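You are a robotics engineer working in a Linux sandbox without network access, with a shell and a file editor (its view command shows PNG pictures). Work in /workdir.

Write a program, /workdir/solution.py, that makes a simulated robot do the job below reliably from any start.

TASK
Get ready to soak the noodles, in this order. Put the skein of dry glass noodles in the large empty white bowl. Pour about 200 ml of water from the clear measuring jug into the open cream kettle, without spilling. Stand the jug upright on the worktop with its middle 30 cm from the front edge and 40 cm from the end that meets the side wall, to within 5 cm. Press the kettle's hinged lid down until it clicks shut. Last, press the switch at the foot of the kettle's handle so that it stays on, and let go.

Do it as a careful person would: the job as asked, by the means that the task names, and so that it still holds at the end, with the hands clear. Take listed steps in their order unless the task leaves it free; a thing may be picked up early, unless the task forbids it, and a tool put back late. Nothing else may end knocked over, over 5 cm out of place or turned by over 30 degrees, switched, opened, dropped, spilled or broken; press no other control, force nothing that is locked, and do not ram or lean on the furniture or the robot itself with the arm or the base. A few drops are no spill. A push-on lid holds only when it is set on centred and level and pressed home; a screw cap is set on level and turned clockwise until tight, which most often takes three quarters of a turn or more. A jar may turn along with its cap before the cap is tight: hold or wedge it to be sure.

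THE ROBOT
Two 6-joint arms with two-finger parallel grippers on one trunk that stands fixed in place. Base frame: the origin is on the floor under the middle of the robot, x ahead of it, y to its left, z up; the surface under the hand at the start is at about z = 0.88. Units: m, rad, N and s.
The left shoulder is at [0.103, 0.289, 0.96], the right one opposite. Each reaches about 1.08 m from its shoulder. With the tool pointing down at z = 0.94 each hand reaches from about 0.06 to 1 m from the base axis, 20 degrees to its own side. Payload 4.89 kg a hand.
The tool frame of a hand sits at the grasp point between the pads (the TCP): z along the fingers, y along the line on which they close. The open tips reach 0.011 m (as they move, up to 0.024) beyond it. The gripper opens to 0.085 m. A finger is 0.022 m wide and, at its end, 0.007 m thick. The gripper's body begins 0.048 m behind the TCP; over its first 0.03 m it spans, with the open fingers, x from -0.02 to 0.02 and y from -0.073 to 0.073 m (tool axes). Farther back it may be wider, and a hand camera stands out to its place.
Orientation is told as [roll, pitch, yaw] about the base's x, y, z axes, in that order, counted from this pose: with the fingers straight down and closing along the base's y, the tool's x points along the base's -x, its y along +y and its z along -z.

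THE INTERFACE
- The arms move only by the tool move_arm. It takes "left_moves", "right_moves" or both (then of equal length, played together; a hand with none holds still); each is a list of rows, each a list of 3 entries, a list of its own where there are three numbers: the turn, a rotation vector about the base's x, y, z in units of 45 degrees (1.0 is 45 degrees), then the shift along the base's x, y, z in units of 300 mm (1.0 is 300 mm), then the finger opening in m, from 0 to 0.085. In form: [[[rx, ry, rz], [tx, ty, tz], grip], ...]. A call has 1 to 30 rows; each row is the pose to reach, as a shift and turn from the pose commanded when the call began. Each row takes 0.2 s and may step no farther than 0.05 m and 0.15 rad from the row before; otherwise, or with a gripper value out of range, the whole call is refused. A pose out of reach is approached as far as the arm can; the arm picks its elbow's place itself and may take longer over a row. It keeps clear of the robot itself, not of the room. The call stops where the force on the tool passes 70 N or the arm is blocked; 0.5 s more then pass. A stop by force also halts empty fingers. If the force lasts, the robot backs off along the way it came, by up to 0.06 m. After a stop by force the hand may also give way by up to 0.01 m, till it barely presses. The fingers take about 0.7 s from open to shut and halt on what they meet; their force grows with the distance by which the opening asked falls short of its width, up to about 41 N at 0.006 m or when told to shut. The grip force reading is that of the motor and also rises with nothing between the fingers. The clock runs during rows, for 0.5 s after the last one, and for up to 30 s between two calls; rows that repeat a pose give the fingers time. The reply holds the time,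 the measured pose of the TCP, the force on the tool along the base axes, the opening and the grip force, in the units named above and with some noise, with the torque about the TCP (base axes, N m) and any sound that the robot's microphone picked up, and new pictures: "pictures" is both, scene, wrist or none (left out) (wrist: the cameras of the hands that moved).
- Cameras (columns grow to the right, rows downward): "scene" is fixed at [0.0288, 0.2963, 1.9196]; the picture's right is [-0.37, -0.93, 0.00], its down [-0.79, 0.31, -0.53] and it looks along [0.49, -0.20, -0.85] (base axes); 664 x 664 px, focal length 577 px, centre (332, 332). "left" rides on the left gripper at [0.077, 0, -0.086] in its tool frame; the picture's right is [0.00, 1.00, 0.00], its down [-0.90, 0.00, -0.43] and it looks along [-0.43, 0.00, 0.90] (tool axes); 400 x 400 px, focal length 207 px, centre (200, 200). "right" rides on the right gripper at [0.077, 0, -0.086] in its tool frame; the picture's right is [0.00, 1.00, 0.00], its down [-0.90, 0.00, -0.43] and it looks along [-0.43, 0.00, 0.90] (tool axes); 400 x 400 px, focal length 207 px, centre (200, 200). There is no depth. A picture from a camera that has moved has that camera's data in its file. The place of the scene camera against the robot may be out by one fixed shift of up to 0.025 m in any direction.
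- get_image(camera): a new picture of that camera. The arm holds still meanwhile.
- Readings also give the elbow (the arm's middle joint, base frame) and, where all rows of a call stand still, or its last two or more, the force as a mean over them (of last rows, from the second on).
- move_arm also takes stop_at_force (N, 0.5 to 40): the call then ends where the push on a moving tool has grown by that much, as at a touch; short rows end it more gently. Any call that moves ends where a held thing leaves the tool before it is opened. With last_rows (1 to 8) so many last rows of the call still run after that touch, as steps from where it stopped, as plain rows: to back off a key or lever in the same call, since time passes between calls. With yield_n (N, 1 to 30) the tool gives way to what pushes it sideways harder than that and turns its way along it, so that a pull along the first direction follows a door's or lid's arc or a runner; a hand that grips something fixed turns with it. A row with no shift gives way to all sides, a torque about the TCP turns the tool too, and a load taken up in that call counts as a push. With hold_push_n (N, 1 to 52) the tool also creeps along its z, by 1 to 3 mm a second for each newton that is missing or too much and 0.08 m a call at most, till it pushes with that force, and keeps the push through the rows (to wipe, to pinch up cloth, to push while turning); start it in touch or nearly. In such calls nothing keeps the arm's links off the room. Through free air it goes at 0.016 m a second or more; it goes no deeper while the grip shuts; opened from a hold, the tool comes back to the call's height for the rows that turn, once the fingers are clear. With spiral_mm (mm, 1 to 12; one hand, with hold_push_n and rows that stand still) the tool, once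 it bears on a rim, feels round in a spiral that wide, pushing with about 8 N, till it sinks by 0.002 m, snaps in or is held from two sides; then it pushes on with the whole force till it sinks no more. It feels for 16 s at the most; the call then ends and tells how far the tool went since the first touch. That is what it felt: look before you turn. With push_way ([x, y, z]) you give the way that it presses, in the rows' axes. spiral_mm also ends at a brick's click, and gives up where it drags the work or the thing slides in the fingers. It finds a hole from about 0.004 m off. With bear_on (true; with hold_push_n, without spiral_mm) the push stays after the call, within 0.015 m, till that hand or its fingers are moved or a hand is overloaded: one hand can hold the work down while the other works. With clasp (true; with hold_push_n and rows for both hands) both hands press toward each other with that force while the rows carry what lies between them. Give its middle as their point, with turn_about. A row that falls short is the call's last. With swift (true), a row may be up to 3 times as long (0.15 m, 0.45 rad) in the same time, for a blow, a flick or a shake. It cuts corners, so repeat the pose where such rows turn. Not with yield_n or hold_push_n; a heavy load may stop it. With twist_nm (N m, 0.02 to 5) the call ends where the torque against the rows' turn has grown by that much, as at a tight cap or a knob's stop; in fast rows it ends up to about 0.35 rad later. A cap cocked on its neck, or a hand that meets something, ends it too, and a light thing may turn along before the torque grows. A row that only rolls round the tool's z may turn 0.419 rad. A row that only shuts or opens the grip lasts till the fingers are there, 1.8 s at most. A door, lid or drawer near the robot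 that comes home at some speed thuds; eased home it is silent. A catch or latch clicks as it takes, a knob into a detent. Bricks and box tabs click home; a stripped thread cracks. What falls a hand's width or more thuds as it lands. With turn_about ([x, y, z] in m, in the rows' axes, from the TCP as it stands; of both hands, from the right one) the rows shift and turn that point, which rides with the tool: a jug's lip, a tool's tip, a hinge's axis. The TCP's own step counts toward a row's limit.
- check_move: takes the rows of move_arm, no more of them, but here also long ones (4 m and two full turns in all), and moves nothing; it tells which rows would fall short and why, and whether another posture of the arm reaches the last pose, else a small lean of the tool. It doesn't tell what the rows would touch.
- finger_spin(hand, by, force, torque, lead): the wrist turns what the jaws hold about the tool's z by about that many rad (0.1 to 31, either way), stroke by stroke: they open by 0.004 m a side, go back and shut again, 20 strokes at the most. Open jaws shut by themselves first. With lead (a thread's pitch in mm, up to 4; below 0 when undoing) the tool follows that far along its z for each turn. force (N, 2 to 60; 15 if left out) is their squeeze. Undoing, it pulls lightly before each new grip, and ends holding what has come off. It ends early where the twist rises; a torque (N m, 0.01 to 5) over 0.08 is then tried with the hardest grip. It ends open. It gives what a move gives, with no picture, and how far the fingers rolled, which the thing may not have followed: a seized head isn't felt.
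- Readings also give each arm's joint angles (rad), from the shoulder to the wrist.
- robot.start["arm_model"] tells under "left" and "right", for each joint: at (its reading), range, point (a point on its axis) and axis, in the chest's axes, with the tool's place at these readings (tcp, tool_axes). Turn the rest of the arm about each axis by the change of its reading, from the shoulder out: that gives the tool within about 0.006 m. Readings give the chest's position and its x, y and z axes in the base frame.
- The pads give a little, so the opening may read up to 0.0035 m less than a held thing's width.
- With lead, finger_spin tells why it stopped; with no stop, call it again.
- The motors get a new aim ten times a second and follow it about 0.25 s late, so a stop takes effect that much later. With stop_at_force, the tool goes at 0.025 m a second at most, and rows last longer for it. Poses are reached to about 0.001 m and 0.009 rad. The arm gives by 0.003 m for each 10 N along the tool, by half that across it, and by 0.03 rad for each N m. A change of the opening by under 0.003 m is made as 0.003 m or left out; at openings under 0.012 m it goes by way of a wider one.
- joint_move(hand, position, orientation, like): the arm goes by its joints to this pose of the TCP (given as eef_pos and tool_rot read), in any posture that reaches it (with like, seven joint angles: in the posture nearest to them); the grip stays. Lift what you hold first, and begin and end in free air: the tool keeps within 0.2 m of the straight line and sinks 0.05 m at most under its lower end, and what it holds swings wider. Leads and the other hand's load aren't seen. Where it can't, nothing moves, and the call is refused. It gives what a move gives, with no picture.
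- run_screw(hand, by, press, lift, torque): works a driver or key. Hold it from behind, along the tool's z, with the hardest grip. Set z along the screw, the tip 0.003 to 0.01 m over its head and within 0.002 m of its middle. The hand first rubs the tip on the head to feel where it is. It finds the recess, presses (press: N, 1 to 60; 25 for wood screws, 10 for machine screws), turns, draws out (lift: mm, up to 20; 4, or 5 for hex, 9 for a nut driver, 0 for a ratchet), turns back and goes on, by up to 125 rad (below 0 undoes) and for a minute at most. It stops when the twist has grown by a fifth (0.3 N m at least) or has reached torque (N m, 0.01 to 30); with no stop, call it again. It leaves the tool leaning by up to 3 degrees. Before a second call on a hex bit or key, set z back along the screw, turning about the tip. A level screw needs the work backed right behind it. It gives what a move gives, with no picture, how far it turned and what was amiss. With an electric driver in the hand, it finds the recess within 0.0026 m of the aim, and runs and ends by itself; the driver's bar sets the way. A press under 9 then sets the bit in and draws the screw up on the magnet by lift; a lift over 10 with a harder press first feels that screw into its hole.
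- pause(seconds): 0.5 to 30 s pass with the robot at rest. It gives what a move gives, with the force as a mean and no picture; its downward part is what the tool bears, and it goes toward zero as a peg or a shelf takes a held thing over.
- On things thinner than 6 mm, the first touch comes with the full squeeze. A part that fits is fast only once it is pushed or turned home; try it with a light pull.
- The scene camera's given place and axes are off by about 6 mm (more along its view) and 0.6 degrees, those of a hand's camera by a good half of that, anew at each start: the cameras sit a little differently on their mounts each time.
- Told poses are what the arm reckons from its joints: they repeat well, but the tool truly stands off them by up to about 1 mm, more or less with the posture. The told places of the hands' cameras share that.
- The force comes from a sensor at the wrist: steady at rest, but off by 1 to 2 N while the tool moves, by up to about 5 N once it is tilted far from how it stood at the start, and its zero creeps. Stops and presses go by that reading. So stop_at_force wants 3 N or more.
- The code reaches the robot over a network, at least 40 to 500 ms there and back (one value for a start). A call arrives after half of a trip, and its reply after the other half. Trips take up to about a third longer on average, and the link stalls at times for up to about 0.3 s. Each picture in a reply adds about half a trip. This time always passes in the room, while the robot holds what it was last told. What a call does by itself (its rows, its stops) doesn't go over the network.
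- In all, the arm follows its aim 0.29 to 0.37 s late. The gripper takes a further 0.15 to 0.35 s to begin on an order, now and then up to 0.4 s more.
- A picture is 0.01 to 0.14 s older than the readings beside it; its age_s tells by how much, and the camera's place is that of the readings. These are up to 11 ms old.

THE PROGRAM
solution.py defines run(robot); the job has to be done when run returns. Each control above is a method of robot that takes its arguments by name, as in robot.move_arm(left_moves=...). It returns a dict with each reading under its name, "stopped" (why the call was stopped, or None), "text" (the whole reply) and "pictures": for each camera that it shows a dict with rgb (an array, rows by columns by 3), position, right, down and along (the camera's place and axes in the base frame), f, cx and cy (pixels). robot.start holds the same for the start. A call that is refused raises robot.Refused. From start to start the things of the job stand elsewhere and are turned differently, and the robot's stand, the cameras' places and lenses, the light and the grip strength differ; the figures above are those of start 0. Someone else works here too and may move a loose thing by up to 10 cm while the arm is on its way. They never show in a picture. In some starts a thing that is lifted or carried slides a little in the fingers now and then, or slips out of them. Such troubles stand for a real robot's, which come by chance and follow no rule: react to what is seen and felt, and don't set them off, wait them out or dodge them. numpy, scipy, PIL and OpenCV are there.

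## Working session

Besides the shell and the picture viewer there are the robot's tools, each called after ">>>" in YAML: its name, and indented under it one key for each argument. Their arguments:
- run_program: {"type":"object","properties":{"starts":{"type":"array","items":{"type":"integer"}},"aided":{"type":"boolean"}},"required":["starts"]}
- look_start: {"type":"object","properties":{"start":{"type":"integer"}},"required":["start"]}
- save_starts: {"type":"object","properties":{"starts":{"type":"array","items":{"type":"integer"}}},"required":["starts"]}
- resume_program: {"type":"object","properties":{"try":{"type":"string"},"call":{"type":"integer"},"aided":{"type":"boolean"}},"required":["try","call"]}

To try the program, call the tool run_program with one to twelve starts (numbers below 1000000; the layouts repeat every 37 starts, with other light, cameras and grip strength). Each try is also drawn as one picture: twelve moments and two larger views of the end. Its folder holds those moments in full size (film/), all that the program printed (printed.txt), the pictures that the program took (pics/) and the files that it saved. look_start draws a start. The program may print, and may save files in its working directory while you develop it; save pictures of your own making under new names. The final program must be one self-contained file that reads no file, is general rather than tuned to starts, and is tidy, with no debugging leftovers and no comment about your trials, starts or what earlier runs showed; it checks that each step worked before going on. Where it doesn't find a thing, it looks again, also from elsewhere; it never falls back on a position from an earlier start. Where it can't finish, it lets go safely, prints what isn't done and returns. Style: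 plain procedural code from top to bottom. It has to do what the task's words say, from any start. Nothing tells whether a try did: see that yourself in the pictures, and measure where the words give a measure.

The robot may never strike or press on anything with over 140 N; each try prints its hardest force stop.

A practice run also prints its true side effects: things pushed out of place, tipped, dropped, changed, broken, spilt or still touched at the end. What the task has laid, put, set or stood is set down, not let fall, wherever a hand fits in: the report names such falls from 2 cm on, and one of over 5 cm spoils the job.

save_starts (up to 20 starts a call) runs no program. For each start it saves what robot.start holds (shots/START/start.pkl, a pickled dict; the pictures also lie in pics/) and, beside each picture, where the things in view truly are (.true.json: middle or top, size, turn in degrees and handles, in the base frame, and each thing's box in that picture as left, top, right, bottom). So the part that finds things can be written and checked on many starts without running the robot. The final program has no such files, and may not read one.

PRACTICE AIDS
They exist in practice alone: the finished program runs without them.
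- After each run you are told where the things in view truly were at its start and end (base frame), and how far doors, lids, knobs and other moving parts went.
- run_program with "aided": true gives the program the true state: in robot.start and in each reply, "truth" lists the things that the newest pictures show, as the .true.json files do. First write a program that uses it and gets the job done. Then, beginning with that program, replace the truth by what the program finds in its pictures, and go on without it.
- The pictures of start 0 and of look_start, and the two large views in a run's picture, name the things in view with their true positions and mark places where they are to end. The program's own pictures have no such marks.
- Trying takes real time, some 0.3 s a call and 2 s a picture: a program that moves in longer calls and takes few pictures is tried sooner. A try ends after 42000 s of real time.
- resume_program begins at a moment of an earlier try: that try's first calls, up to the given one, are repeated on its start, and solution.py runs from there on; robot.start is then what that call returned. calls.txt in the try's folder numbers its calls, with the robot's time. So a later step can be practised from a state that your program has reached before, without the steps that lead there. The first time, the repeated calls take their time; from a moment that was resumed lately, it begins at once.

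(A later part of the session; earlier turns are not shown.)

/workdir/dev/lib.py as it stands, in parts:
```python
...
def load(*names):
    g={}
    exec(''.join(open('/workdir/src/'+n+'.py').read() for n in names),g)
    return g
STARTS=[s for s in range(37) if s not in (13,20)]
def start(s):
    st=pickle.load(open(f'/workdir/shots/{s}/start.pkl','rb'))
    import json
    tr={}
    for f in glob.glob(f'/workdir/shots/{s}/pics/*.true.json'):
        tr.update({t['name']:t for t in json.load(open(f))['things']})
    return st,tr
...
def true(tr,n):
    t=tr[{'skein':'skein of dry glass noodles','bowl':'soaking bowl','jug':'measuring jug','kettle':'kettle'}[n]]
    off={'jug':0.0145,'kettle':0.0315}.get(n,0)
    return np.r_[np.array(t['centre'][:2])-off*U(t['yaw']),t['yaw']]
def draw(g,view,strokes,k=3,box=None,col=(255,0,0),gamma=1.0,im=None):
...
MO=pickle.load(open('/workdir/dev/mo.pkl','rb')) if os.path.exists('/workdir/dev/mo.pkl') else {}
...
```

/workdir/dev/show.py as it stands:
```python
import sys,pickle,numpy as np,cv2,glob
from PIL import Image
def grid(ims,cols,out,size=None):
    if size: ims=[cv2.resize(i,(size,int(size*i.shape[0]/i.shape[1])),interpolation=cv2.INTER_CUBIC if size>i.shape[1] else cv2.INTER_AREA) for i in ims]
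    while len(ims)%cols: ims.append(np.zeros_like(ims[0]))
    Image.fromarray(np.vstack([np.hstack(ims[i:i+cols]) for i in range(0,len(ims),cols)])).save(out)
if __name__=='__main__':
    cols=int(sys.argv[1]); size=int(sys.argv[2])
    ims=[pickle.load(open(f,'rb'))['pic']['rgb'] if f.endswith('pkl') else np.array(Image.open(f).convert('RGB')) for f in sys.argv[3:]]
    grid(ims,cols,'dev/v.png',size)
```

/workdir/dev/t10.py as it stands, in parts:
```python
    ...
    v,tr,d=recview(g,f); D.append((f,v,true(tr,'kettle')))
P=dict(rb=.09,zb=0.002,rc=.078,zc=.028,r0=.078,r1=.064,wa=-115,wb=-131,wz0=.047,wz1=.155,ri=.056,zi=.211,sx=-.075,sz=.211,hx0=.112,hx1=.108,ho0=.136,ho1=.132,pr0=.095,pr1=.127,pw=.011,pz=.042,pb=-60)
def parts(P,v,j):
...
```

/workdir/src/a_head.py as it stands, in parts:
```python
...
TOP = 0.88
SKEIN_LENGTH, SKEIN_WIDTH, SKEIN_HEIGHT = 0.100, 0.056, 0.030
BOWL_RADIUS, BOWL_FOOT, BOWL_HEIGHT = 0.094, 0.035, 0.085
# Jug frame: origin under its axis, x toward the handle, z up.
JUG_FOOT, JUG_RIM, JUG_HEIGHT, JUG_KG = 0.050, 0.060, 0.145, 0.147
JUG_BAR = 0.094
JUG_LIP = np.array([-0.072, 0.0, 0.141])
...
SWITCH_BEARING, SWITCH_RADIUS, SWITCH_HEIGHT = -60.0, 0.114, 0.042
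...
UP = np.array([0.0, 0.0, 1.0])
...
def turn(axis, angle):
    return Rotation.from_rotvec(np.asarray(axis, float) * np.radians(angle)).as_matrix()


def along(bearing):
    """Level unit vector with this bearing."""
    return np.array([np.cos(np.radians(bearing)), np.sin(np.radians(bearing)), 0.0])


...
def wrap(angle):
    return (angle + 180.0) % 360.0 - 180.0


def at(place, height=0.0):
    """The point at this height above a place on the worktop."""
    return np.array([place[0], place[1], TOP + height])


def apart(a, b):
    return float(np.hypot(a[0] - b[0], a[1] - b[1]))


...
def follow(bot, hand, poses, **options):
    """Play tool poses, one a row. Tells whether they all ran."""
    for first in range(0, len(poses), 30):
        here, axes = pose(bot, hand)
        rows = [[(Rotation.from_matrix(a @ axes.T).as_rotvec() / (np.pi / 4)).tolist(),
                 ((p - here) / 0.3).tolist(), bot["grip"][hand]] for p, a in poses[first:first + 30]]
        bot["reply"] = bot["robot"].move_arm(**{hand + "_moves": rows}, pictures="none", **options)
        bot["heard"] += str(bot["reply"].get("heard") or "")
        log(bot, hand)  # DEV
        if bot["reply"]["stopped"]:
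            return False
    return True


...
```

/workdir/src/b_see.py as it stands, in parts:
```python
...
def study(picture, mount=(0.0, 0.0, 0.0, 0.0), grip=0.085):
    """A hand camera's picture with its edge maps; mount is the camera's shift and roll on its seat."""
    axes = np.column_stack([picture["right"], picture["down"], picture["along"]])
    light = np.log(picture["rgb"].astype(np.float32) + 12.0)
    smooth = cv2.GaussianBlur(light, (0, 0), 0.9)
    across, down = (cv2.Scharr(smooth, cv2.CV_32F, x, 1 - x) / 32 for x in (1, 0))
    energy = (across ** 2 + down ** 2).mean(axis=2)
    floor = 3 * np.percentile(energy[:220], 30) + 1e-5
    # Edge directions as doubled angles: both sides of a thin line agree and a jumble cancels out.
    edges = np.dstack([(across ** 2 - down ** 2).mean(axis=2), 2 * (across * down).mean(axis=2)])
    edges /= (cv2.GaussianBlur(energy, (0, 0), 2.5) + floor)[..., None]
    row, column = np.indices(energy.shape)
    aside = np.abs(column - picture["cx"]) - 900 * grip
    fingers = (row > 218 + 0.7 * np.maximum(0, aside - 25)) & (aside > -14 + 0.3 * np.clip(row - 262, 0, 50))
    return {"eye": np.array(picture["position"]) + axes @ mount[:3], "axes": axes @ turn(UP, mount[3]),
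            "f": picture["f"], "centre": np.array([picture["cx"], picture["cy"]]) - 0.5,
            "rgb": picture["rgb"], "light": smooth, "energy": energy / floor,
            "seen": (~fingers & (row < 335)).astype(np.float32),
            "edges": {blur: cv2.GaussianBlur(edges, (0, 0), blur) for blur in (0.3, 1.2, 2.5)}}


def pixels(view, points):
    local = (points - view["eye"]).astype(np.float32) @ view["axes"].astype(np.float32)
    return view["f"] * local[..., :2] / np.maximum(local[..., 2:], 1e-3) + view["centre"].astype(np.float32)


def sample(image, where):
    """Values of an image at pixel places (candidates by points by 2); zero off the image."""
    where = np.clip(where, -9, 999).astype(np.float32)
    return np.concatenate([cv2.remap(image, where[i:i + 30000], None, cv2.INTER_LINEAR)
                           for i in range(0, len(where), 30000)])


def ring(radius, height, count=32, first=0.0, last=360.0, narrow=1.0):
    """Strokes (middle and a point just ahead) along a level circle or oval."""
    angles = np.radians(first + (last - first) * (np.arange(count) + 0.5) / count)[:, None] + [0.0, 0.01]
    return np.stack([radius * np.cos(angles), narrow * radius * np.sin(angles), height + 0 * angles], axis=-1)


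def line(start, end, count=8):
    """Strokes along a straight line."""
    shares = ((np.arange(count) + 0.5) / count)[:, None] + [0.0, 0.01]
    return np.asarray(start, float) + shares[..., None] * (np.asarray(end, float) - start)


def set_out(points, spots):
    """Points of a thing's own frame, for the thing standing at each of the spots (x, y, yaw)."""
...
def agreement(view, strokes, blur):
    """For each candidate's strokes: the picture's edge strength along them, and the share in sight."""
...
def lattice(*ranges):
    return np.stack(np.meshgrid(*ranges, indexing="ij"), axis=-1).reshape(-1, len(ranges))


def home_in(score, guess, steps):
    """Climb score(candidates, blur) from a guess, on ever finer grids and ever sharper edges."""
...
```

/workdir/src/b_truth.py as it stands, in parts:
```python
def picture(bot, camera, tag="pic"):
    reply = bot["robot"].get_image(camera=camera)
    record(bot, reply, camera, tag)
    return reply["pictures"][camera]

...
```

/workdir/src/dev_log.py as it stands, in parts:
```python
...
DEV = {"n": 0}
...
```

View /workdir/dev/v.png

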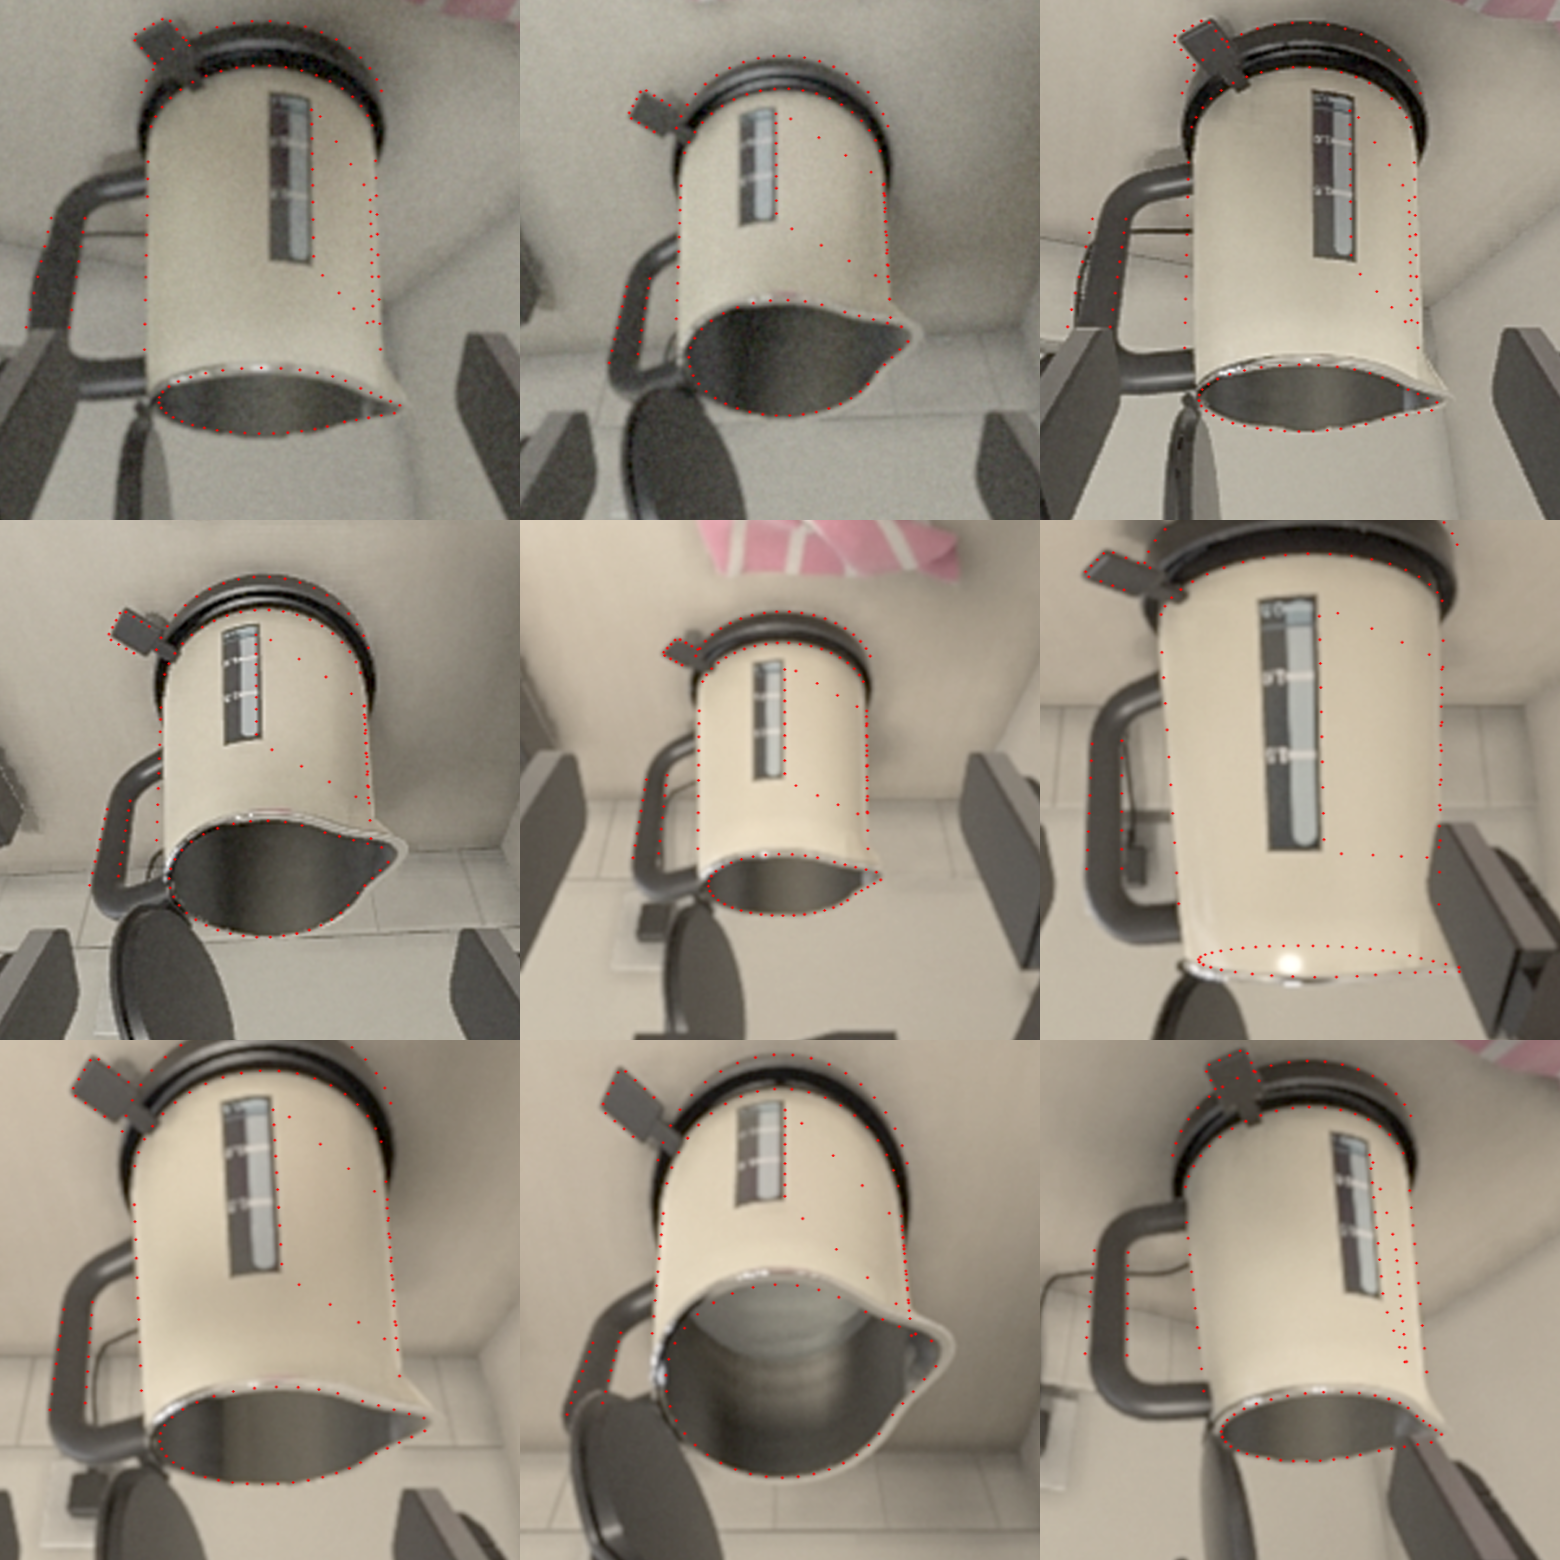

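```bash
cd /workdir; sed -i 's/wa=-115,wb=-131,wz0=.047,wz1=.155/wa=-110,wb=-91,wz0=.053,wz1=.157/' dev/t10.py; python3 dev/t10.py | sed -n 5p
cat > src/c_find.py <<'E'


# ---------------------------------------------------------------- finding things

def facing(view, spots, aside=0.0):
    """The spots, each turned toward the camera and on by an angle."""
    to_eye = view["eye"][:2] - spots[:, :2]
    return np.column_stack([spots[:, :2], np.degrees(np.arctan2(to_eye[:, 1], to_eye[:, 0])) + aside])


def flanks(view, spots, low, high):
    """The two sides of an upright cone, given by two points (radius, height) of its wall."""
    radius = low[0] + (high[0] - low[0]) * (view["eye"][2] - TOP - low[1]) / (high[1] - low[1])
    distance = np.linalg.norm(view["eye"][:2] - spots[:, :2], axis=1) + 1e-6
    aside = np.degrees(np.arccos(np.clip(radius / distance, -1, 1)))
    wall = line((low[0], 0, low[1]), (high[0], 0, high[1]), 10)
    return np.concatenate([set_out(wall, facing(view, spots, side * aside)) for side in (-1, 1)], axis=1)


def mirrored(*corners, count=4):
    """Strokes along a run of corners and along its mirror image across the thing's x."""
    return np.concatenate([line(np.multiply(a, (1, side, 1)), np.multiply(b, (1, side, 1)), count)
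                           for side in (-1, 1) for a, b in zip(corners, corners[1:])])


def middling(view, image, points, share=0.5):
    """For each candidate, the median (or another quantile) of an image over its points."""
    where = np.clip(pixels(view, points), 0, np.array(image.shape[1::-1]) - 1)
    return np.sort(sample(image, where), axis=1)[:, int(share * points.shape[1])]


def pooled(views, judge):
    """One score over several views from judge(view, spots, blur), which gives merit and share in sight."""
    def score(spots, blur):
        merit, sight = np.sum([judge(view, spots, blur) for view in views], axis=0)
        return merit / np.maximum(sight, 0.9)
    return score


def worktop_spots(room, near, step):
    """Spots (x, y, 0) all over the worktop's free front part, or round a place where a thing was."""
    corner = room["corner"]["place"]
    xs, ys = np.arange(0.01, 0.50, step) + corner[0], corner[1] - np.arange(0.03, 1.25, step)
    spots = lattice(xs, ys, [0.0])
    return spots if near is None else spots[np.linalg.norm(spots[:, :2] - near, axis=1) < 0.15]


def peaks(spots, merits, count, spacing=0.03):
    """The best few spots, no two of them close together."""
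    merits, chosen = merits.copy(), []
    for _ in range(count):
        chosen.append(spots[np.argmax(merits)])
        merits[np.linalg.norm(spots[:, :2] - chosen[-1][:2], axis=1) < spacing] = -np.inf
    return chosen


def best_of(fits, least, name):
    spot, merit = max(fits, key=lambda fit: fit[1])
    FITS[name] = sorted(fits, key=lambda fit: -fit[1])  # DEV
    return {"place": spot[:2], "yaw": float(wrap(spot[2])), "merit": merit} if merit > least else None


def find_corner(views):
    """Where the worktop's front edge meets the side wall; yaw is the way into the worktop."""
    def front(view, spots, blur):
        fit, sight = agreement(view, set_out(line((0, -0.35, 0), (0, 0.45, 0), 60), spots), blur)
        bright = [middling(view, view["bright"], set_out(line((x, -0.35, 0), (x, 0.45, 0), 20)[:, 0], spots))
                  for x in (0.015, -0.015)]
        return fit * np.clip(bright[0] - bright[1], 0, 1), sight

    spots = lattice(np.arange(0.1, 0.6, 0.004), [0.0], np.arange(-10, 10.1, 1.0))
    score = pooled(views, front)
    edge, merit = home_in(score, spots[np.argmax(score(spots, 2.5))], (0.003, 0, 0.5))
    if merit < 0.8:
        return None
    ahead, left = along(edge[2])[:2], along(edge[2] + 90)[:2]

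    def side(view, spots, blur):
        fit, sight = agreement(view, set_out(line((0.01, 0, 0), (0.40, 0, 0), 60), spots), blur)
        before, after = (agreement(view, set_out(line((0, y, 0), (0, y + 0.06, 0)), spots), blur)[0]
                         for y in (-0.065, 0.005))
        return fit + 0.4 * sight * (before - after), sight

    places = edge[:2] + np.arange(0.3, 1.0, 0.001)[:, None] * left
    spots = np.column_stack([places, np.full(len(places), edge[2])])
    merits = pooled(views, side)(spots, 1.2)
    return best_of([(s, merits[np.argmin(abs(spots - s).sum(1))]) for s in peaks(spots, merits, 3, 0.02)], 0.5, "corner")


def find_bowl(views, room, near=None):
    """A round rim of the bowl's size, whiter within than the worktop round it."""
    rim = ring(BOWL_RADIUS, BOWL_HEIGHT, 40)
    within, without = ring(0.08, BOWL_HEIGHT, 16)[:, 0], ring(0.11, BOWL_HEIGHT, 16)[:, 0]

    def judge(view, spots, blur):
        fit, sight = agreement(view, set_out(rim, spots), blur)
        inner, outer = (middling(view, view["bright"], set_out(p, spots), 0.4) for p in (within, without))
        return fit * np.clip((inner - outer + 0.1) / 0.15, 0, 1), sight

    score, spots = pooled(views, judge), worktop_spots(room, near, 0.006)
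    starts = peaks(spots, score(spots, 2.5), 3)
    return best_of([home_in(score, spot, (0.003, 0.003, 0)) for spot in starts], 1.0, "bowl")


def find_skein(views, room, near=None, height=0.0):
    """An oval of strands that run round it, with smooth ground all about."""
    strands = np.concatenate([ring(0.048, height + 0.015, 28, narrow=0.56), ring(0.040, height + 0.027, 24, narrow=0.5),
                              ring(0.030, height + 0.026, 20, narrow=0.38)])
    disc = np.concatenate([ring(r, height + 0.02, 8)[:, 0] for r in (0.010, 0.018, 0.026)])
    body = np.concatenate([ring(r, height + 0.02, 16, narrow=0.54)[:, 0] for r in (0.034, 0.045)])
    ground = ring(0.066, height + 0.015, 24, narrow=0.68)[:, 0]
    beyond = ring(0.07, height + 0.015, 16)[:, 0]

    def roughly(view, spots, blur):
        rough = [middling(view, view["rough"], set_out(p, spots)) for p in (disc, beyond)]
        sight = middling(view, view["seen"], set_out(disc, spots))
        return sight * (rough[0] - rough[1]) * pale(view, spots), sight

    def pale(view, spots):
        colour = [middling(view, view["pink"], set_out(p, spots)) for p in (disc, beyond)]
        bright = middling(view, view["bright"], set_out(disc, spots)) - np.median(view["bright"][:220])
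        return (colour[0] - colour[1] < 0.12) & (bright > -0.9)

    def judge(view, spots, blur):
        fit, sight = agreement(view, set_out(strands, spots), blur)
        inner, outer = (sample(view["rough"], pixels(view, set_out(p, spots))).mean(axis=1) for p in (body, ground))
        return (fit + 0.3 * sight * (inner - outer)) * pale(view, spots), sight

    score, spots = pooled(views, judge), worktop_spots(room, near, 0.006)
    fits = []
    for spot in peaks(spots, pooled(views, roughly)(spots, None), 5):
        close = spot + lattice(np.arange(-4, 5) * 0.004, np.arange(-4, 5) * 0.004, np.arange(0, 180, 12))
        fits.append(home_in(score, close[np.argmax(score(close, 1.2))], (0.002, 0.002, 4)))
    return best_of(fits, 0.8, "skein")


def water_rings(spots, levels, count=48):
    """The edge of the water in a jug at each spot, for a level of its own."""
    radii = WATER_RADIUS + JUG_TAPER * levels
    strokes = ring(1.0, 0.0, count) * radii[:, None, None, None]
    return strokes + np.column_stack([spots[:, :2], TOP + levels])[:, None, None]


def find_jug(views, room, near=None, level=0.036):
    """A disc of blue-green water under a clear rim; yaw is the way that the handle points."""
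    disc, beyond = ring(0.032, level, 12)[:, 0], ring(0.085, level, 16)[:, 0]
    rim = ring(JUG_RIM, JUG_HEIGHT, 40, -140, 140)
    spout = mirrored((-0.046, 0.038, JUG_HEIGHT), (-0.070, 0.006, 0.142), count=6)
    handle = np.concatenate([mirrored((0.064, 0.011, 0.134), (0.088, 0.011, 0.133), count=6),
                             mirrored((0.096, 0.011, 0.125), (0.094, 0.011, 0.03), count=8),
                             line((0.100, -0.009, 0.12), (0.100, 0.009, 0.12), 4)])

    def tint(view, spots):
        inner, outer = (middling(view, view["cool"], set_out(p, spots)) for p in (disc, beyond))
        dull = middling(view, view["bright"], set_out(disc, spots)) - np.median(view["bright"][:220])
        return np.clip((inner - outer) / 0.08, 0, 1) * (dull > -0.8)

    def body(view, spots, blur):
        water, sight = agreement(view, water_rings(spots, spots[:, 3]), blur)
        glass = np.concatenate([set_out(ring(JUG_RIM, JUG_HEIGHT, 30), spots),
                                flanks(view, spots, (JUG_FOOT + 0.001, 0.01), (JUG_RIM - 0.001, 0.13))], axis=1)
        return (water + agreement(view, glass, blur)[0]) / 2 * tint(view, spots), sight

    def ends(view, spots, blur):
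        fit, sight = agreement(view, set_out(handle, spots), blur)
        return fit + 0.5 * agreement(view, set_out(spout, spots), blur)[0], sight

    def whole(view, spots, blur):
        water, sight = agreement(view, water_rings(spots, spots[:, 3]), blur)
        glass = agreement(view, set_out(rim, spots), blur)[0]
        return (water + glass + 0.5 * ends(view, spots, blur)[0]) / 2.5, sight

    spots = worktop_spots(room, near, 0.005)
    spots = np.column_stack([spots, np.full(len(spots), level)])
    score = pooled(views, body)
    fits = [home_in(score, spot, (0.002, 0.002, 0, 0.005)) for spot in peaks(spots, score(spots, 2.5), 3)]
    if not best_of(fits, 0.6, "jug"):
        return None
    turns = max(fits, key=lambda fit: fit[1])[0] + lattice([0], [0], np.arange(0, 360, 2), [0])
    merits = pooled(views, ends)(turns, 1.2)
    YAWS[:] = [turns[:, 2], merits]  # DEV
    spot, merit = home_in(pooled(views, whole), turns[np.argmax(merits)], (0.0007, 0.0007, 1.0, 0.001))
    return {"place": spot[:2], "yaw": float(wrap(spot[2])), "level": spot[3], "merit": merit}


def kettle_wall(bearing, height):
    return (0.0835 - 0.101 * height) * along(bearing) + UP * height


def find_kettle(views, room, near=None):
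    """A pale tapered body on a black base; yaw is the way that the handle points."""
    feet = np.concatenate([ring(0.091, 0.002, 20, -70, 70), ring(0.0808, 0.0317, 20, -70, 70)])
    black, cream = ring(0.087, 0.016, 10, -60, 60)[:, 0], ring(0.078, 0.048, 10, -60, 60)[:, 0]
    window = [kettle_wall(*corner) for corner in ((-110, 0.053), (-110, 0.157), (-91, 0.157), (-91, 0.053))]
    paddle = mirrored((0.103, 0.012, 0.037), (0.1266, 0.012, 0.037), (0.1266, 0.0, 0.037), count=3)
    parts = np.concatenate([line(a, b) for a, b in zip(window, np.roll(window, 1, axis=0))] + [
        paddle @ turn(UP, -SWITCH_BEARING), line((0.117, 0, 0.08), (0.111, 0, 0.17)),
        line((0.140, 0, 0.08), (0.136, 0, 0.17)), mirrored((-0.045, 0.031, 0.209), (-0.074, 0.004, 0.211))])

    def body(view, spots, blur):
        turned = facing(view, spots)
        outline = np.concatenate([set_out(feet, turned), flanks(view, spots, (0.0795, 0.04), (0.0643, 0.19)),
                                  set_out(ring(0.0545, 0.209, 20), turned)], axis=1)
        fit, sight = agreement(view, outline, blur)
        dark, pale = (middling(view, view["bright"], set_out(p, turned)) for p in (black, cream))
        return fit * np.clip((pale - dark) / 0.7, 0, 1), sight

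    def whole(view, spots, blur):
        fit, sight = body(view, spots, blur)
        return (fit + agreement(view, set_out(parts, spots), blur)[0]) / 2, sight

    corner = room["corner"]["place"]
    spots = lattice(corner[0] + np.arange(0.1, 0.85, 0.007), corner[1] - np.arange(0.08, 1.0, 0.007), [0.0])
    if near is not None:
        spots = spots[np.linalg.norm(spots[:, :2] - near, axis=1) < 0.15]
    fits = []
    for spot in peaks(spots, pooled(views, body)(spots, 2.5), 2):
        turns = home_in(pooled(views, body), spot, (0.003, 0.003, 0))[0] + lattice([0], [0], np.arange(0, 360, 2))
        score = pooled(views, whole)
        fits.append(home_in(score, turns[np.argmax(score(turns, 1.2))], (0.001, 0.001, 1.0)))
    return best_of(fits, 0.7, "kettle")
FITS, YAWS = {}, []  # DEV
E
python3 - <<'E'
s=open('/workdir/src/b_see.py').read()
s=s.replace('''            "rgb": picture["rgb"], "light": smooth, "energy": energy / floor,
''','''            "rgb": picture["rgb"], "light": smooth,  # DEV
            "bright": smooth.mean(axis=2), "pink": smooth[..., 0] - smooth[..., 1],
            "cool": smooth[..., 1:].mean(axis=2) - smooth[..., 0],
            "rough": np.minimum(np.log1p(cv2.GaussianBlur(energy, (0, 0), 1.2) / floor), 3.0),
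''')
open('/workdir/src/b_see.py','w').write(s)
s=open('/workdir/src/a_head.py').read()
s=s.replace('''JUG_FOOT, JUG_RIM, JUG_HEIGHT, JUG_KG = 0.050, 0.060, 0.145, 0.147
''','''JUG_FOOT, JUG_RIM, JUG_HEIGHT = 0.050, 0.0595, 0.145
JUG_FLOOR, WATER_RADIUS, JUG_TAPER = 0.003, 0.0483, 0.069
''').replace("BOWL_RADIUS, BOWL_FOOT, BOWL_HEIGHT = 0.094,","BOWL_RADIUS, BOWL_FOOT, BOWL_HEIGHT = 0.0945,")
open('/workdir/src/a_head.py','w').write(s)
E
cat > dev/t11.py <<'E'
from lib import *
g=load('a_head','b_see','c_find'); globals().update({k:v for k,v in g.items() if not k.startswith('__')})
what=sys.argv[1:]
def rep(n,r,t,mod=360):
    F=FITS.get(n); ms=[round(f[1],2) for f in F]; 
    other=[round(f[1],2) for f in F if apart(f[0],t)>0.03]
    if r is None: return '%s NONE %s'%(n,ms)
    e=(r['place']-t[:2])*1000; dy=(r['yaw']-t[2]+mod/2)%mod-mod/2
    return '%s%s %5.1f %5.1f y%5.1f m %.2f/%.2f'%('!!' if np.hypot(*e)>8 or (n!='bowl' and abs(dy)>8) else '  ',n,e[0],e[1],dy if n!='bowl' else 0,ms[0],max(other+[0]))+(' lv %.1f'%(r['level']*1000) if 'level' in r else '')
for s in STARTS:
    st,tr=start(s); t0=time.time()
    V=[study(st['pictures'][h],MO[s,h]) for h in('left','right')]
    k=true(tr,'kettle'); c=np.array([k[0]-.6652,k[1]+.253,0])
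    room={'corner':{'place':c[:2],'yaw':0}}
    out=[]
    if 'corner' in what: out.append(rep('corner',find_corner(V),c))
    for n in('bowl','skein','jug','kettle'):
        if n in what: out.append(rep(n,g['find_'+n](V,room),true(tr,n),180 if n=='skein' else 360))
    print('%2d'%s,' |'.join(out),'%.1fs'%(time.time()-t0))
E
python3 dev/t11.py corner bowl skein jug kettle
```

```text
{'rb': 0.091, 'zb': 0.002, 'rc': 0.0808, 'zc': 0.0317, 'r0': 0.0795, 'r1': 0.0643, 'wa': -111.1733, 'wb': -92.2168, 'wz0': 0.0494, 'wz1': 0.1598, 'ri': 0.0545, 'zi': 0.2092, 'sx': -0.0743, 'sz': 0.211, 'hx0': 0.1174, 'hx1': 0.1112, 'ho0': 0.1396, 'ho1': 0.1362, 'pr0': 0.095, 'pr1': 0.1266, 'pw': 0.0123, 'pz': 0.0366, 'pb': -60.1434}
 0   corner  -2.0  -0.6 y  0.1 m 2.27/1.32 |  bowl   0.2   0.3 y  0.0 m 2.13/0.49 |!!skein  -0.3   3.6 y-11.4 m 1.31/0.07 |  jug  -2.1   0.3 y  0.2 m 1.26/0.45 lv 41.7 |!!kettle  -2.7   2.2 y-99.5 m 1.41/0.00 2.1s
 1   corner   1.6   3.4 y -0.2 m 2.02/0.72 |  bowl  -1.7   1.5 y  0.0 m 1.86/0.45 |!!skein   2.0   3.4 y  8.4 m 1.12/0.96 |  jug  -0.6   0.6 y  1.2 m 0.97/0.28 lv 35.0 |  kettle   6.1   4.0 y -1.2 m 1.19/0.40 2.2s
 2   corner  -3.7  -6.6 y  0.3 m 1.73/0.57 |  bowl   1.0   0.1 y  0.0 m 1.85/0.57 |  skein  -5.7   2.7 y -1.4 m 1.16/0.67 |  jug  -7.8  -0.4 y -4.1 m 0.83/0.26 lv 17.0 |!!kettle  -3.8  -3.7 y-99.2 m 1.17/0.52 2.0s
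 3   corner  -0.9   0.4 y  0.0 m 1.19/0.50 |  bowl  -1.0  -1.4 y  0.0 m 2.15/0.55 |!!skein 265.3 -516.4 y 56.6 m 1.04/1.04 |!!jug  -2.9  -1.6 y-22.3 m 0.70/0.24 lv 42.5 |!!kettle   2.4   1.4 y-98.7 m 0.85/0.37 2.0s
 4   corner  -4.1  -4.6 y  0.4 m 1.75/1.03 |  bowl  -0.0   2.5 y  0.0 m 1.86/0.43 |  skein   0.4   3.6 y -7.2 m 1.21/1.02 |  jug  -2.5   0.8 y  0.8 m 0.77/0.35 lv 43.4 |!!kettle  -0.5  -0.6 y-97.4 m 1.26/0.33 2.0s
 5   corner   0.6  -4.6 y  0.2 m 1.38/0.59 |  bowl   3.4   1.9 y  0.0 m 1.70/0.51 |  skein   0.8   3.3 y  4.5 m 1.11/0.62 |  jug  -5.6   2.3 y  2.8 m 0.84/0.45 lv 23.1 |!!kettle   9.0  -2.1 y-96.2 m 1.20/0.78 2.0s
 6   corner   4.3   1.4 y -0.3 m 2.06/0.73 |  bowl   0.4   0.4 y  0.0 m 2.24/0.60 |!!skein 259.2 -568.9 y-65.6 m 0.90/0.90 |  jug   0.9  -0.3 y  0.5 m 0.99/0.37 lv 35.0 |!!kettle   3.2  -1.4 y 75.3 m 1.21/0.00 2.0s
 7   corner   5.5   0.4 y -0.5 m 1.76/1.09 |  bowl  -2.4  -2.1 y  0.0 m 2.32/0.40 |  skein  -4.2  -0.6 y  3.2 m 1.14/0.71 |!!jug   1.3  -2.9 y140.8 m 0.72/0.39 lv 36.7 |!!kettle   8.3   2.1 y-103.1 m 1.26/0.42 2.0s
 8   corner  -2.5  -2.6 y  0.2 m 2.15/0.87 |  bowl  -0.4   2.0 y  0.0 m 2.37/0.61 |  skein   0.7   3.4 y -2.4 m 1.21/0.72 |  jug  -1.2   0.7 y -1.3 m 0.80/0.21 lv 42.3 |!!kettle  -2.0   1.3 y-97.2 m 1.74/0.43 2.0s
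 9   corner   4.9  -0.6 y -0.3 m 2.24/1.25 |  bowl  -0.4  -0.8 y  0.0 m 1.86/0.41 |  skein   1.3   0.4 y  1.3 m 1.22/0.60 |  jug   0.6   0.9 y  1.3 m 0.84/0.15 lv 17.0 |!!kettle   7.6  -0.5 y-102.7 m 1.40/0.40 2.0s
10   corner  -4.4  -4.6 y  0.4 m 1.85/0.60 |  bowl  -1.1  -0.2 y  0.0 m 2.40/0.52 |  skein  -0.8   2.9 y -3.5 m 1.17/0.78 |  jug  -1.6  -1.6 y  0.6 m 1.06/0.21 lv 39.8 |!!kettle  -6.5   2.1 y-98.2 m 1.33/0.00 1.9s
11   corner   5.6   3.4 y -0.6 m 1.65/0.68 |  bowl  -2.9  -1.9 y  0.0 m 1.85/0.46 |  skein   0.3   0.1 y -2.7 m 1.23/0.71 |  jug   0.9  -1.0 y -1.1 m 0.88/0.16 lv 35.0 |!!kettle   5.3   5.9 y-97.5 m 1.24/0.37 1.9s
12   corner   4.3   1.4 y -0.4 m 1.63/0.62 |  bowl  -0.5   0.8 y  0.0 m 2.21/0.49 |!!skein 245.9 -757.5 y-23.6 m 0.91/0.91 |  jug   0.3  -0.7 y  1.3 m 1.29/0.41 lv 17.6 |!!kettle   8.0  -0.4 y-98.7 m 1.10/0.44 1.9s
14   corner  -2.3   2.4 y -0.2 m 1.44/0.45 |  bowl  -4.4   1.2 y  0.0 m 2.08/0.47 |  skein  -2.8   4.4 y  3.4 m 1.22/0.77 |  jug  -2.2   2.3 y -0.7 m 0.97/0.34 lv 38.4 |!!kettle  -3.4   4.1 y-97.9 m 1.06/0.34 2.0s
15   corner   0.4  -3.6 y -0.0 m 1.89/0.59 |  bowl   0.0  -1.1 y  0.0 m 2.10/0.49 |skein NONE [0.77, 0.66, 0.62, 0.55, 0.48] |  jug  -0.9  -2.3 y  1.1 m 0.95/0.44 lv 40.2 |!!kettle   0.7  -1.8 y-98.4 m 1.31/0.41 1.9s
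16   corner  -0.9  -0.6 y  0.1 m 2.00/1.07 |  bowl  -0.4   1.5 y  0.0 m 2.06/0.53 |  skein   1.5   3.8 y -5.8 m 1.17/0.69 |  jug  -2.2   0.8 y  0.6 m 0.84/0.14 lv 42.4 |!!kettle  -1.3   2.3 y-99.8 m 1.50/0.49 1.9s
17   corner   1.0  -0.6 y -0.0 m 2.23/1.10 |  bowl  -0.5  -0.2 y  0.0 m 2.25/0.61 |  skein   0.3   3.3 y  5.0 m 1.09/0.64 |  jug  -1.0  -0.6 y -1.0 m 1.14/0.42 lv 40.0 |!!kettle   1.0  -0.3 y-98.7 m 1.72/0.00 2.0s
18   corner  -1.4  -3.6 y -0.1 m 1.60/0.53 |  bowl  -2.1  -1.5 y  0.0 m 2.18/0.30 |  skein  -3.6   1.3 y -4.4 m 1.04/0.81 |!!jug  -2.3  -2.1 y-122.0 m 0.90/0.00 lv 38.9 |!!kettle  -2.3  -2.7 y-98.2 m 1.35/0.46 2.0s
19   corner   2.1  -0.6 y  0.1 m 1.96/0.86 |  bowl   0.9   0.9 y  0.0 m 2.82/0.82 |  skein   2.3   0.3 y -5.2 m 1.27/0.85 |  jug   0.6   0.1 y  1.2 m 1.29/0.44 lv 39.3 |!!kettle   6.0   1.7 y-99.2 m 1.37/0.46 2.0s
21   corner   3.0   1.4 y -0.1 m 1.96/0.99 |  bowl   0.4   2.1 y  0.0 m 1.61/0.33 |  skein   2.7   3.6 y -3.7 m 1.22/0.67 |  jug  -1.9   3.1 y  2.8 m 0.77/0.18 lv 42.0 |!!kettle   4.2   4.1 y-101.6 m 1.28/0.52 2.0s
22   corner   1.8   1.4 y  0.0 m 1.92/0.66 |  bowl   1.4  -1.4 y  0.0 m 2.02/0.42 |  skein   6.1   1.8 y -6.4 m 1.14/0.75 |  jug   0.9  -1.2 y -0.0 m 1.03/0.35 lv 36.8 |!!kettle   6.4   3.0 y-95.6 m 1.13/0.55 2.0s
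23   corner   1.7  -2.6 y  0.1 m 2.04/0.57 |  bowl   0.9  -1.6 y  0.0 m 2.17/0.85 |  skein   4.9   0.8 y  4.4 m 1.06/0.80 |  jug   0.6  -2.0 y  1.3 m 0.91/0.25 lv 38.7 |!!kettle  -0.9  -1.6 y-97.2 m 1.42/0.44 2.3s
24   corner  -0.0   5.4 y  0.2 m 2.27/1.13 |  bowl   1.2   1.2 y  0.0 m 1.77/0.56 |  skein  -0.1   4.6 y  7.2 m 1.32/0.65 |  jug   1.6   2.1 y -0.5 m 0.93/0.37 lv 32.0 |!!kettle   2.9  10.0 y-98.2 m 1.29/0.42 2.1s
25   corner   0.2   1.4 y -0.1 m 1.97/0.84 |  bowl  -2.0   0.8 y  0.0 m 1.74/0.49 |  skein   0.7   4.0 y  6.0 m 1.32/0.87 |  jug  -1.2   0.7 y  0.4 m 0.86/0.42 lv 35.0 |!!kettle   2.1   5.1 y-95.6 m 1.46/0.42 2.1s
26   corner   3.2   3.4 y -0.2 m 1.84/0.89 |  bowl  -3.5  -0.9 y  0.0 m 1.78/0.41 |!!skein 366.7 -356.7 y 10.9 m 0.87/0.87 |!!jug   1.8   1.2 y 66.7 m 1.02/0.20 lv 35.0 |!!kettle   6.7   5.2 y-97.2 m 1.32/0.48 2.1s
27   corner  -0.1  -0.6 y  0.1 m 1.70/0.62 |  bowl  -0.5   0.9 y  0.0 m 2.33/0.42 |!!skein 242.6 -338.2 y-78.6 m 0.84/0.84 |  jug  -2.3   0.1 y  0.3 m 0.98/0.33 lv 17.0 |!!kettle  -3.8   3.1 y-99.2 m 1.35/0.48 2.1s
28   corner  -0.5  -0.6 y -0.1 m 1.78/0.70 |  bowl  -1.0   0.7 y  0.0 m 2.07/0.40 |!!skein 266.7 -569.1 y 77.0 m 0.99/0.99 |  jug  -5.9  -0.9 y -1.2 m 0.84/0.31 lv 14.0 |!!kettle  -1.8  -2.0 y-97.2 m 1.14/0.40 2.0s
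29   corner   1.2   2.4 y -0.1 m 2.04/0.77 |  bowl  -0.4   0.5 y  0.0 m 2.42/0.71 |!!skein 151.7  17.9 y 27.3 m 0.81/0.81 |  jug  -0.7  -0.2 y  1.3 m 0.96/0.30 lv 37.7 |!!kettle   4.0   2.6 y-97.7 m 1.64/0.00 2.1s
30   corner  -2.1   4.4 y -0.0 m 1.98/1.00 |  bowl  -2.8   0.5 y  0.0 m 1.94/0.26 |  skein  -3.3   3.1 y  3.2 m 1.15/0.69 |  jug  -2.7   3.5 y -2.7 m 0.97/0.38 lv 34.9 |!!kettle  -3.5   5.3 y-103.9 m 1.32/0.42 2.0s
31   corner   1.3  -1.6 y  0.0 m 1.87/0.72 |  bowl   0.3   0.4 y  0.0 m 2.08/0.61 |  skein   1.7   5.3 y  0.4 m 1.29/0.81 |  jug   0.3  -1.4 y -1.7 m 0.95/0.39 lv 43.0 |  kettle   6.7  -1.8 y -1.5 m 1.36/0.33 2.0s
32   corner   0.7  -1.6 y -0.1 m 1.65/0.55 |  bowl  -0.9  -0.1 y  0.0 m 2.14/0.52 |skein NONE [0.73, 0.67, 0.64, 0.2, 0.11] |  jug   0.8  -1.6 y -1.2 m 0.78/0.40 lv 37.0 |!!kettle   1.6   1.4 y-97.2 m 1.12/0.43 2.0s
33   corner   1.4  -1.6 y -0.1 m 2.10/0.92 |  bowl  -1.7   1.5 y  0.0 m 2.81/0.38 |  skein   2.5   3.1 y  7.4 m 1.07/0.55 |  jug  -0.9  -1.4 y -1.6 m 0.89/0.41 lv 43.9 |!!kettle   0.9  -1.4 y-104.6 m 1.28/0.00 1.9s
34   corner   0.9   2.4 y  0.1 m 2.20/0.64 |  bowl   1.7   1.6 y  0.0 m 2.21/0.64 |  skein   0.7   6.9 y  7.4 m 1.28/0.51 |  jug  -0.6   2.1 y  1.9 m 0.94/0.41 lv 38.3 |!!kettle  -0.3   4.5 y-97.5 m 1.74/0.37 2.0s
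35   corner   0.5  -0.6 y -0.1 m 2.01/0.66 |  bowl  -2.0  -1.0 y  0.0 m 2.98/0.43 |skein NONE [0.73, 0.73, 0.59, 0.31, 0.3] |  jug  -1.4  -0.8 y  0.3 m 1.12/0.52 lv 41.0 |!!kettle   2.7   0.4 y-98.2 m 1.32/0.33 1.9s
36   corner  -3.1  -4.6 y  0.3 m 1.91/0.93 |  bowl   1.0  -2.3 y  0.0 m 1.49/0.41 |  skein   5.2   1.0 y -2.6 m 1.14/0.57 |  jug   0.3  -1.7 y  0.1 m 0.90/0.00 lv 40.8 |!!kettle  -3.8  -1.0 y-102.4 m 1.40/0.40 1.9s
```

```bash
cd /workdir; sed -i 's/((-110, 0.053), (-110, 0.157), (-91, 0.157), (-91, 0.053))/((-111, 0.050), (-111, 0.160), (-92, 0.160), (-92, 0.050))/' src/c_find.py; cat > dev/t12.py <<'E'
from lib import *
g=load('a_head','b_see','c_find'); globals().update({k:v for k,v in g.items() if not k.startswith('__')})
ims=[]
for s in (3,6,12,15,26,27,28,29,32,35,1,4):
    st,tr=start(s)
    V=[study(st['pictures'][h],MO[s,h]) for h in('left','right')]
    k=true(tr,'kettle'); room={'corner':{'place':np.array([k[0]-.6652,k[1]+.253]),'yaw':0}}
    find_skein(V,room); t=true(tr,'skein')
    print(s,t,[(np.round(f[0],2).tolist(),round(f[1],2)) for f in FITS['skein']])
    false=[f[0] for f in FITS['skein'] if apart(f[0],t)>0.03][0]
    for v,p in((V[0],t),(V[1],t),(V[1],false)):
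        c=np.clip(pixels(v,at(p,0.02)).astype(int),40,360)
        ims.append(draw(g,v,set_out(ring(.05,.015,12,narrow=.56),[p])[0],3,(c[0]-40,c[1]-40,c[0]+40,c[1]+40)))
grid(ims,6,'dev/v.png')
E
python3 dev/t12.py
```

```text
3 [  0.45    0.248 -50.   ] [([0.72, -0.27, 6.64], 1.04), ([0.71, -0.27, 12.28], 0.93), ([0.65, 0.05, 73.8], 0.69), ([0.57, 0.11, 21.36], 0.63), ([0.7, 0.36, 95.36], 0.59)]
6 [  0.313   0.241 134.   ] [([0.57, -0.33, 68.36], 0.9), ([0.59, -0.21, 0.64], 0.7), ([0.57, -0.25, 81.36], 0.68), ([0.56, -0.62, 23.36], 0.51), ([0.57, -0.62, 163.2], 0.48)]
12 [ 0.341  0.114 80.   ] [([0.59, -0.64, 56.4], 0.91), ([0.35, 0.11, 84.36], 0.85), ([0.6, -0.34, 105.24], 0.63), ([0.64, -0.2, 5.92], 0.62), ([0.6, -0.32, 91.08], 0.54)]
15 [   0.354    0.248 -100.   ] [([0.35, 0.05, 12.44], 0.77), ([0.63, -0.26, 9.92], 0.66), ([0.67, 0.06, 87.36], 0.62), ([0.4, 0.1, 80.6], 0.55), ([0.41, 0.03, 17.8], 0.48)]
26 [ 0.35   0.284 74.   ] [([0.72, -0.07, 84.92], 0.87), ([0.72, 0.04, 86.76], 0.74), ([0.52, 0.19, 37.16], 0.7), ([0.61, 0.17, 78.88], 0.55), ([0.7, 0.29, 143.36], 0.24)]
27 [4.20e-01 7.00e-02 1.28e+02] [([0.66, -0.27, 49.36], 0.84), ([0.72, 0.07, 84.88], 0.61), ([0.42, 0.29, 158.84], 0.61), ([0.65, 0.37, 96.76], 0.49), ([0.63, -0.62, 122.24], 0.32)]
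28 [  0.434   0.272 105.   ] [([0.7, -0.3, 2.04], 0.99), ([0.57, 0.1, 62.04], 0.77), ([0.68, -0.29, -0.68], 0.74), ([0.76, -0.15, 98.84], 0.63), ([0.7, 0.37, 92.64], 0.47)]
29 [ 0.316  0.298 66.   ] [([0.47, 0.32, 93.32], 0.81), ([0.58, -0.18, 13.96], 0.74), ([0.55, -0.21, 79.96], 0.68), ([0.54, -0.25, 91.24], 0.59), ([0.53, 0.26, 52.36], 0.49)]
32 [   0.476    0.312 -105.   ] [([0.59, -0.6, 71.04], 0.73), ([0.59, -0.59, 47.84], 0.67), ([0.41, -0.07, 80.52], 0.64), ([0.59, -0.55, 38.56], 0.2), ([0.62, -0.51, 12.36], 0.11)]
35 [ 0.53   0.329 36.   ] [([0.58, -0.21, 14.48], 0.73), ([0.44, 0.17, 79.64], 0.73), ([0.41, 0.12, 123.04], 0.59), ([0.56, -0.61, 33.76], 0.31), ([0.57, -0.58, 143.28], 0.3)]
1 [  0.592   0.178 -15.   ] [([0.59, 0.18, 173.36], 1.12), ([0.59, 0.18, 171.36], 1.09), ([0.59, 0.18, 171.36], 1.09), ([0.65, -0.26, 17.52], 0.96), ([0.36, 0.03, 44.16], 0.71)]
4 [  0.372   0.121 -82.   ] [([0.37, 0.12, 90.84], 1.21), ([0.37, 0.12, 91.2], 1.2), ([0.67, -0.53, 165.64], 1.02), ([0.65, -0.26, 12.32], 0.52), ([0.6, -0.33, 96.08], 0.38)]
```

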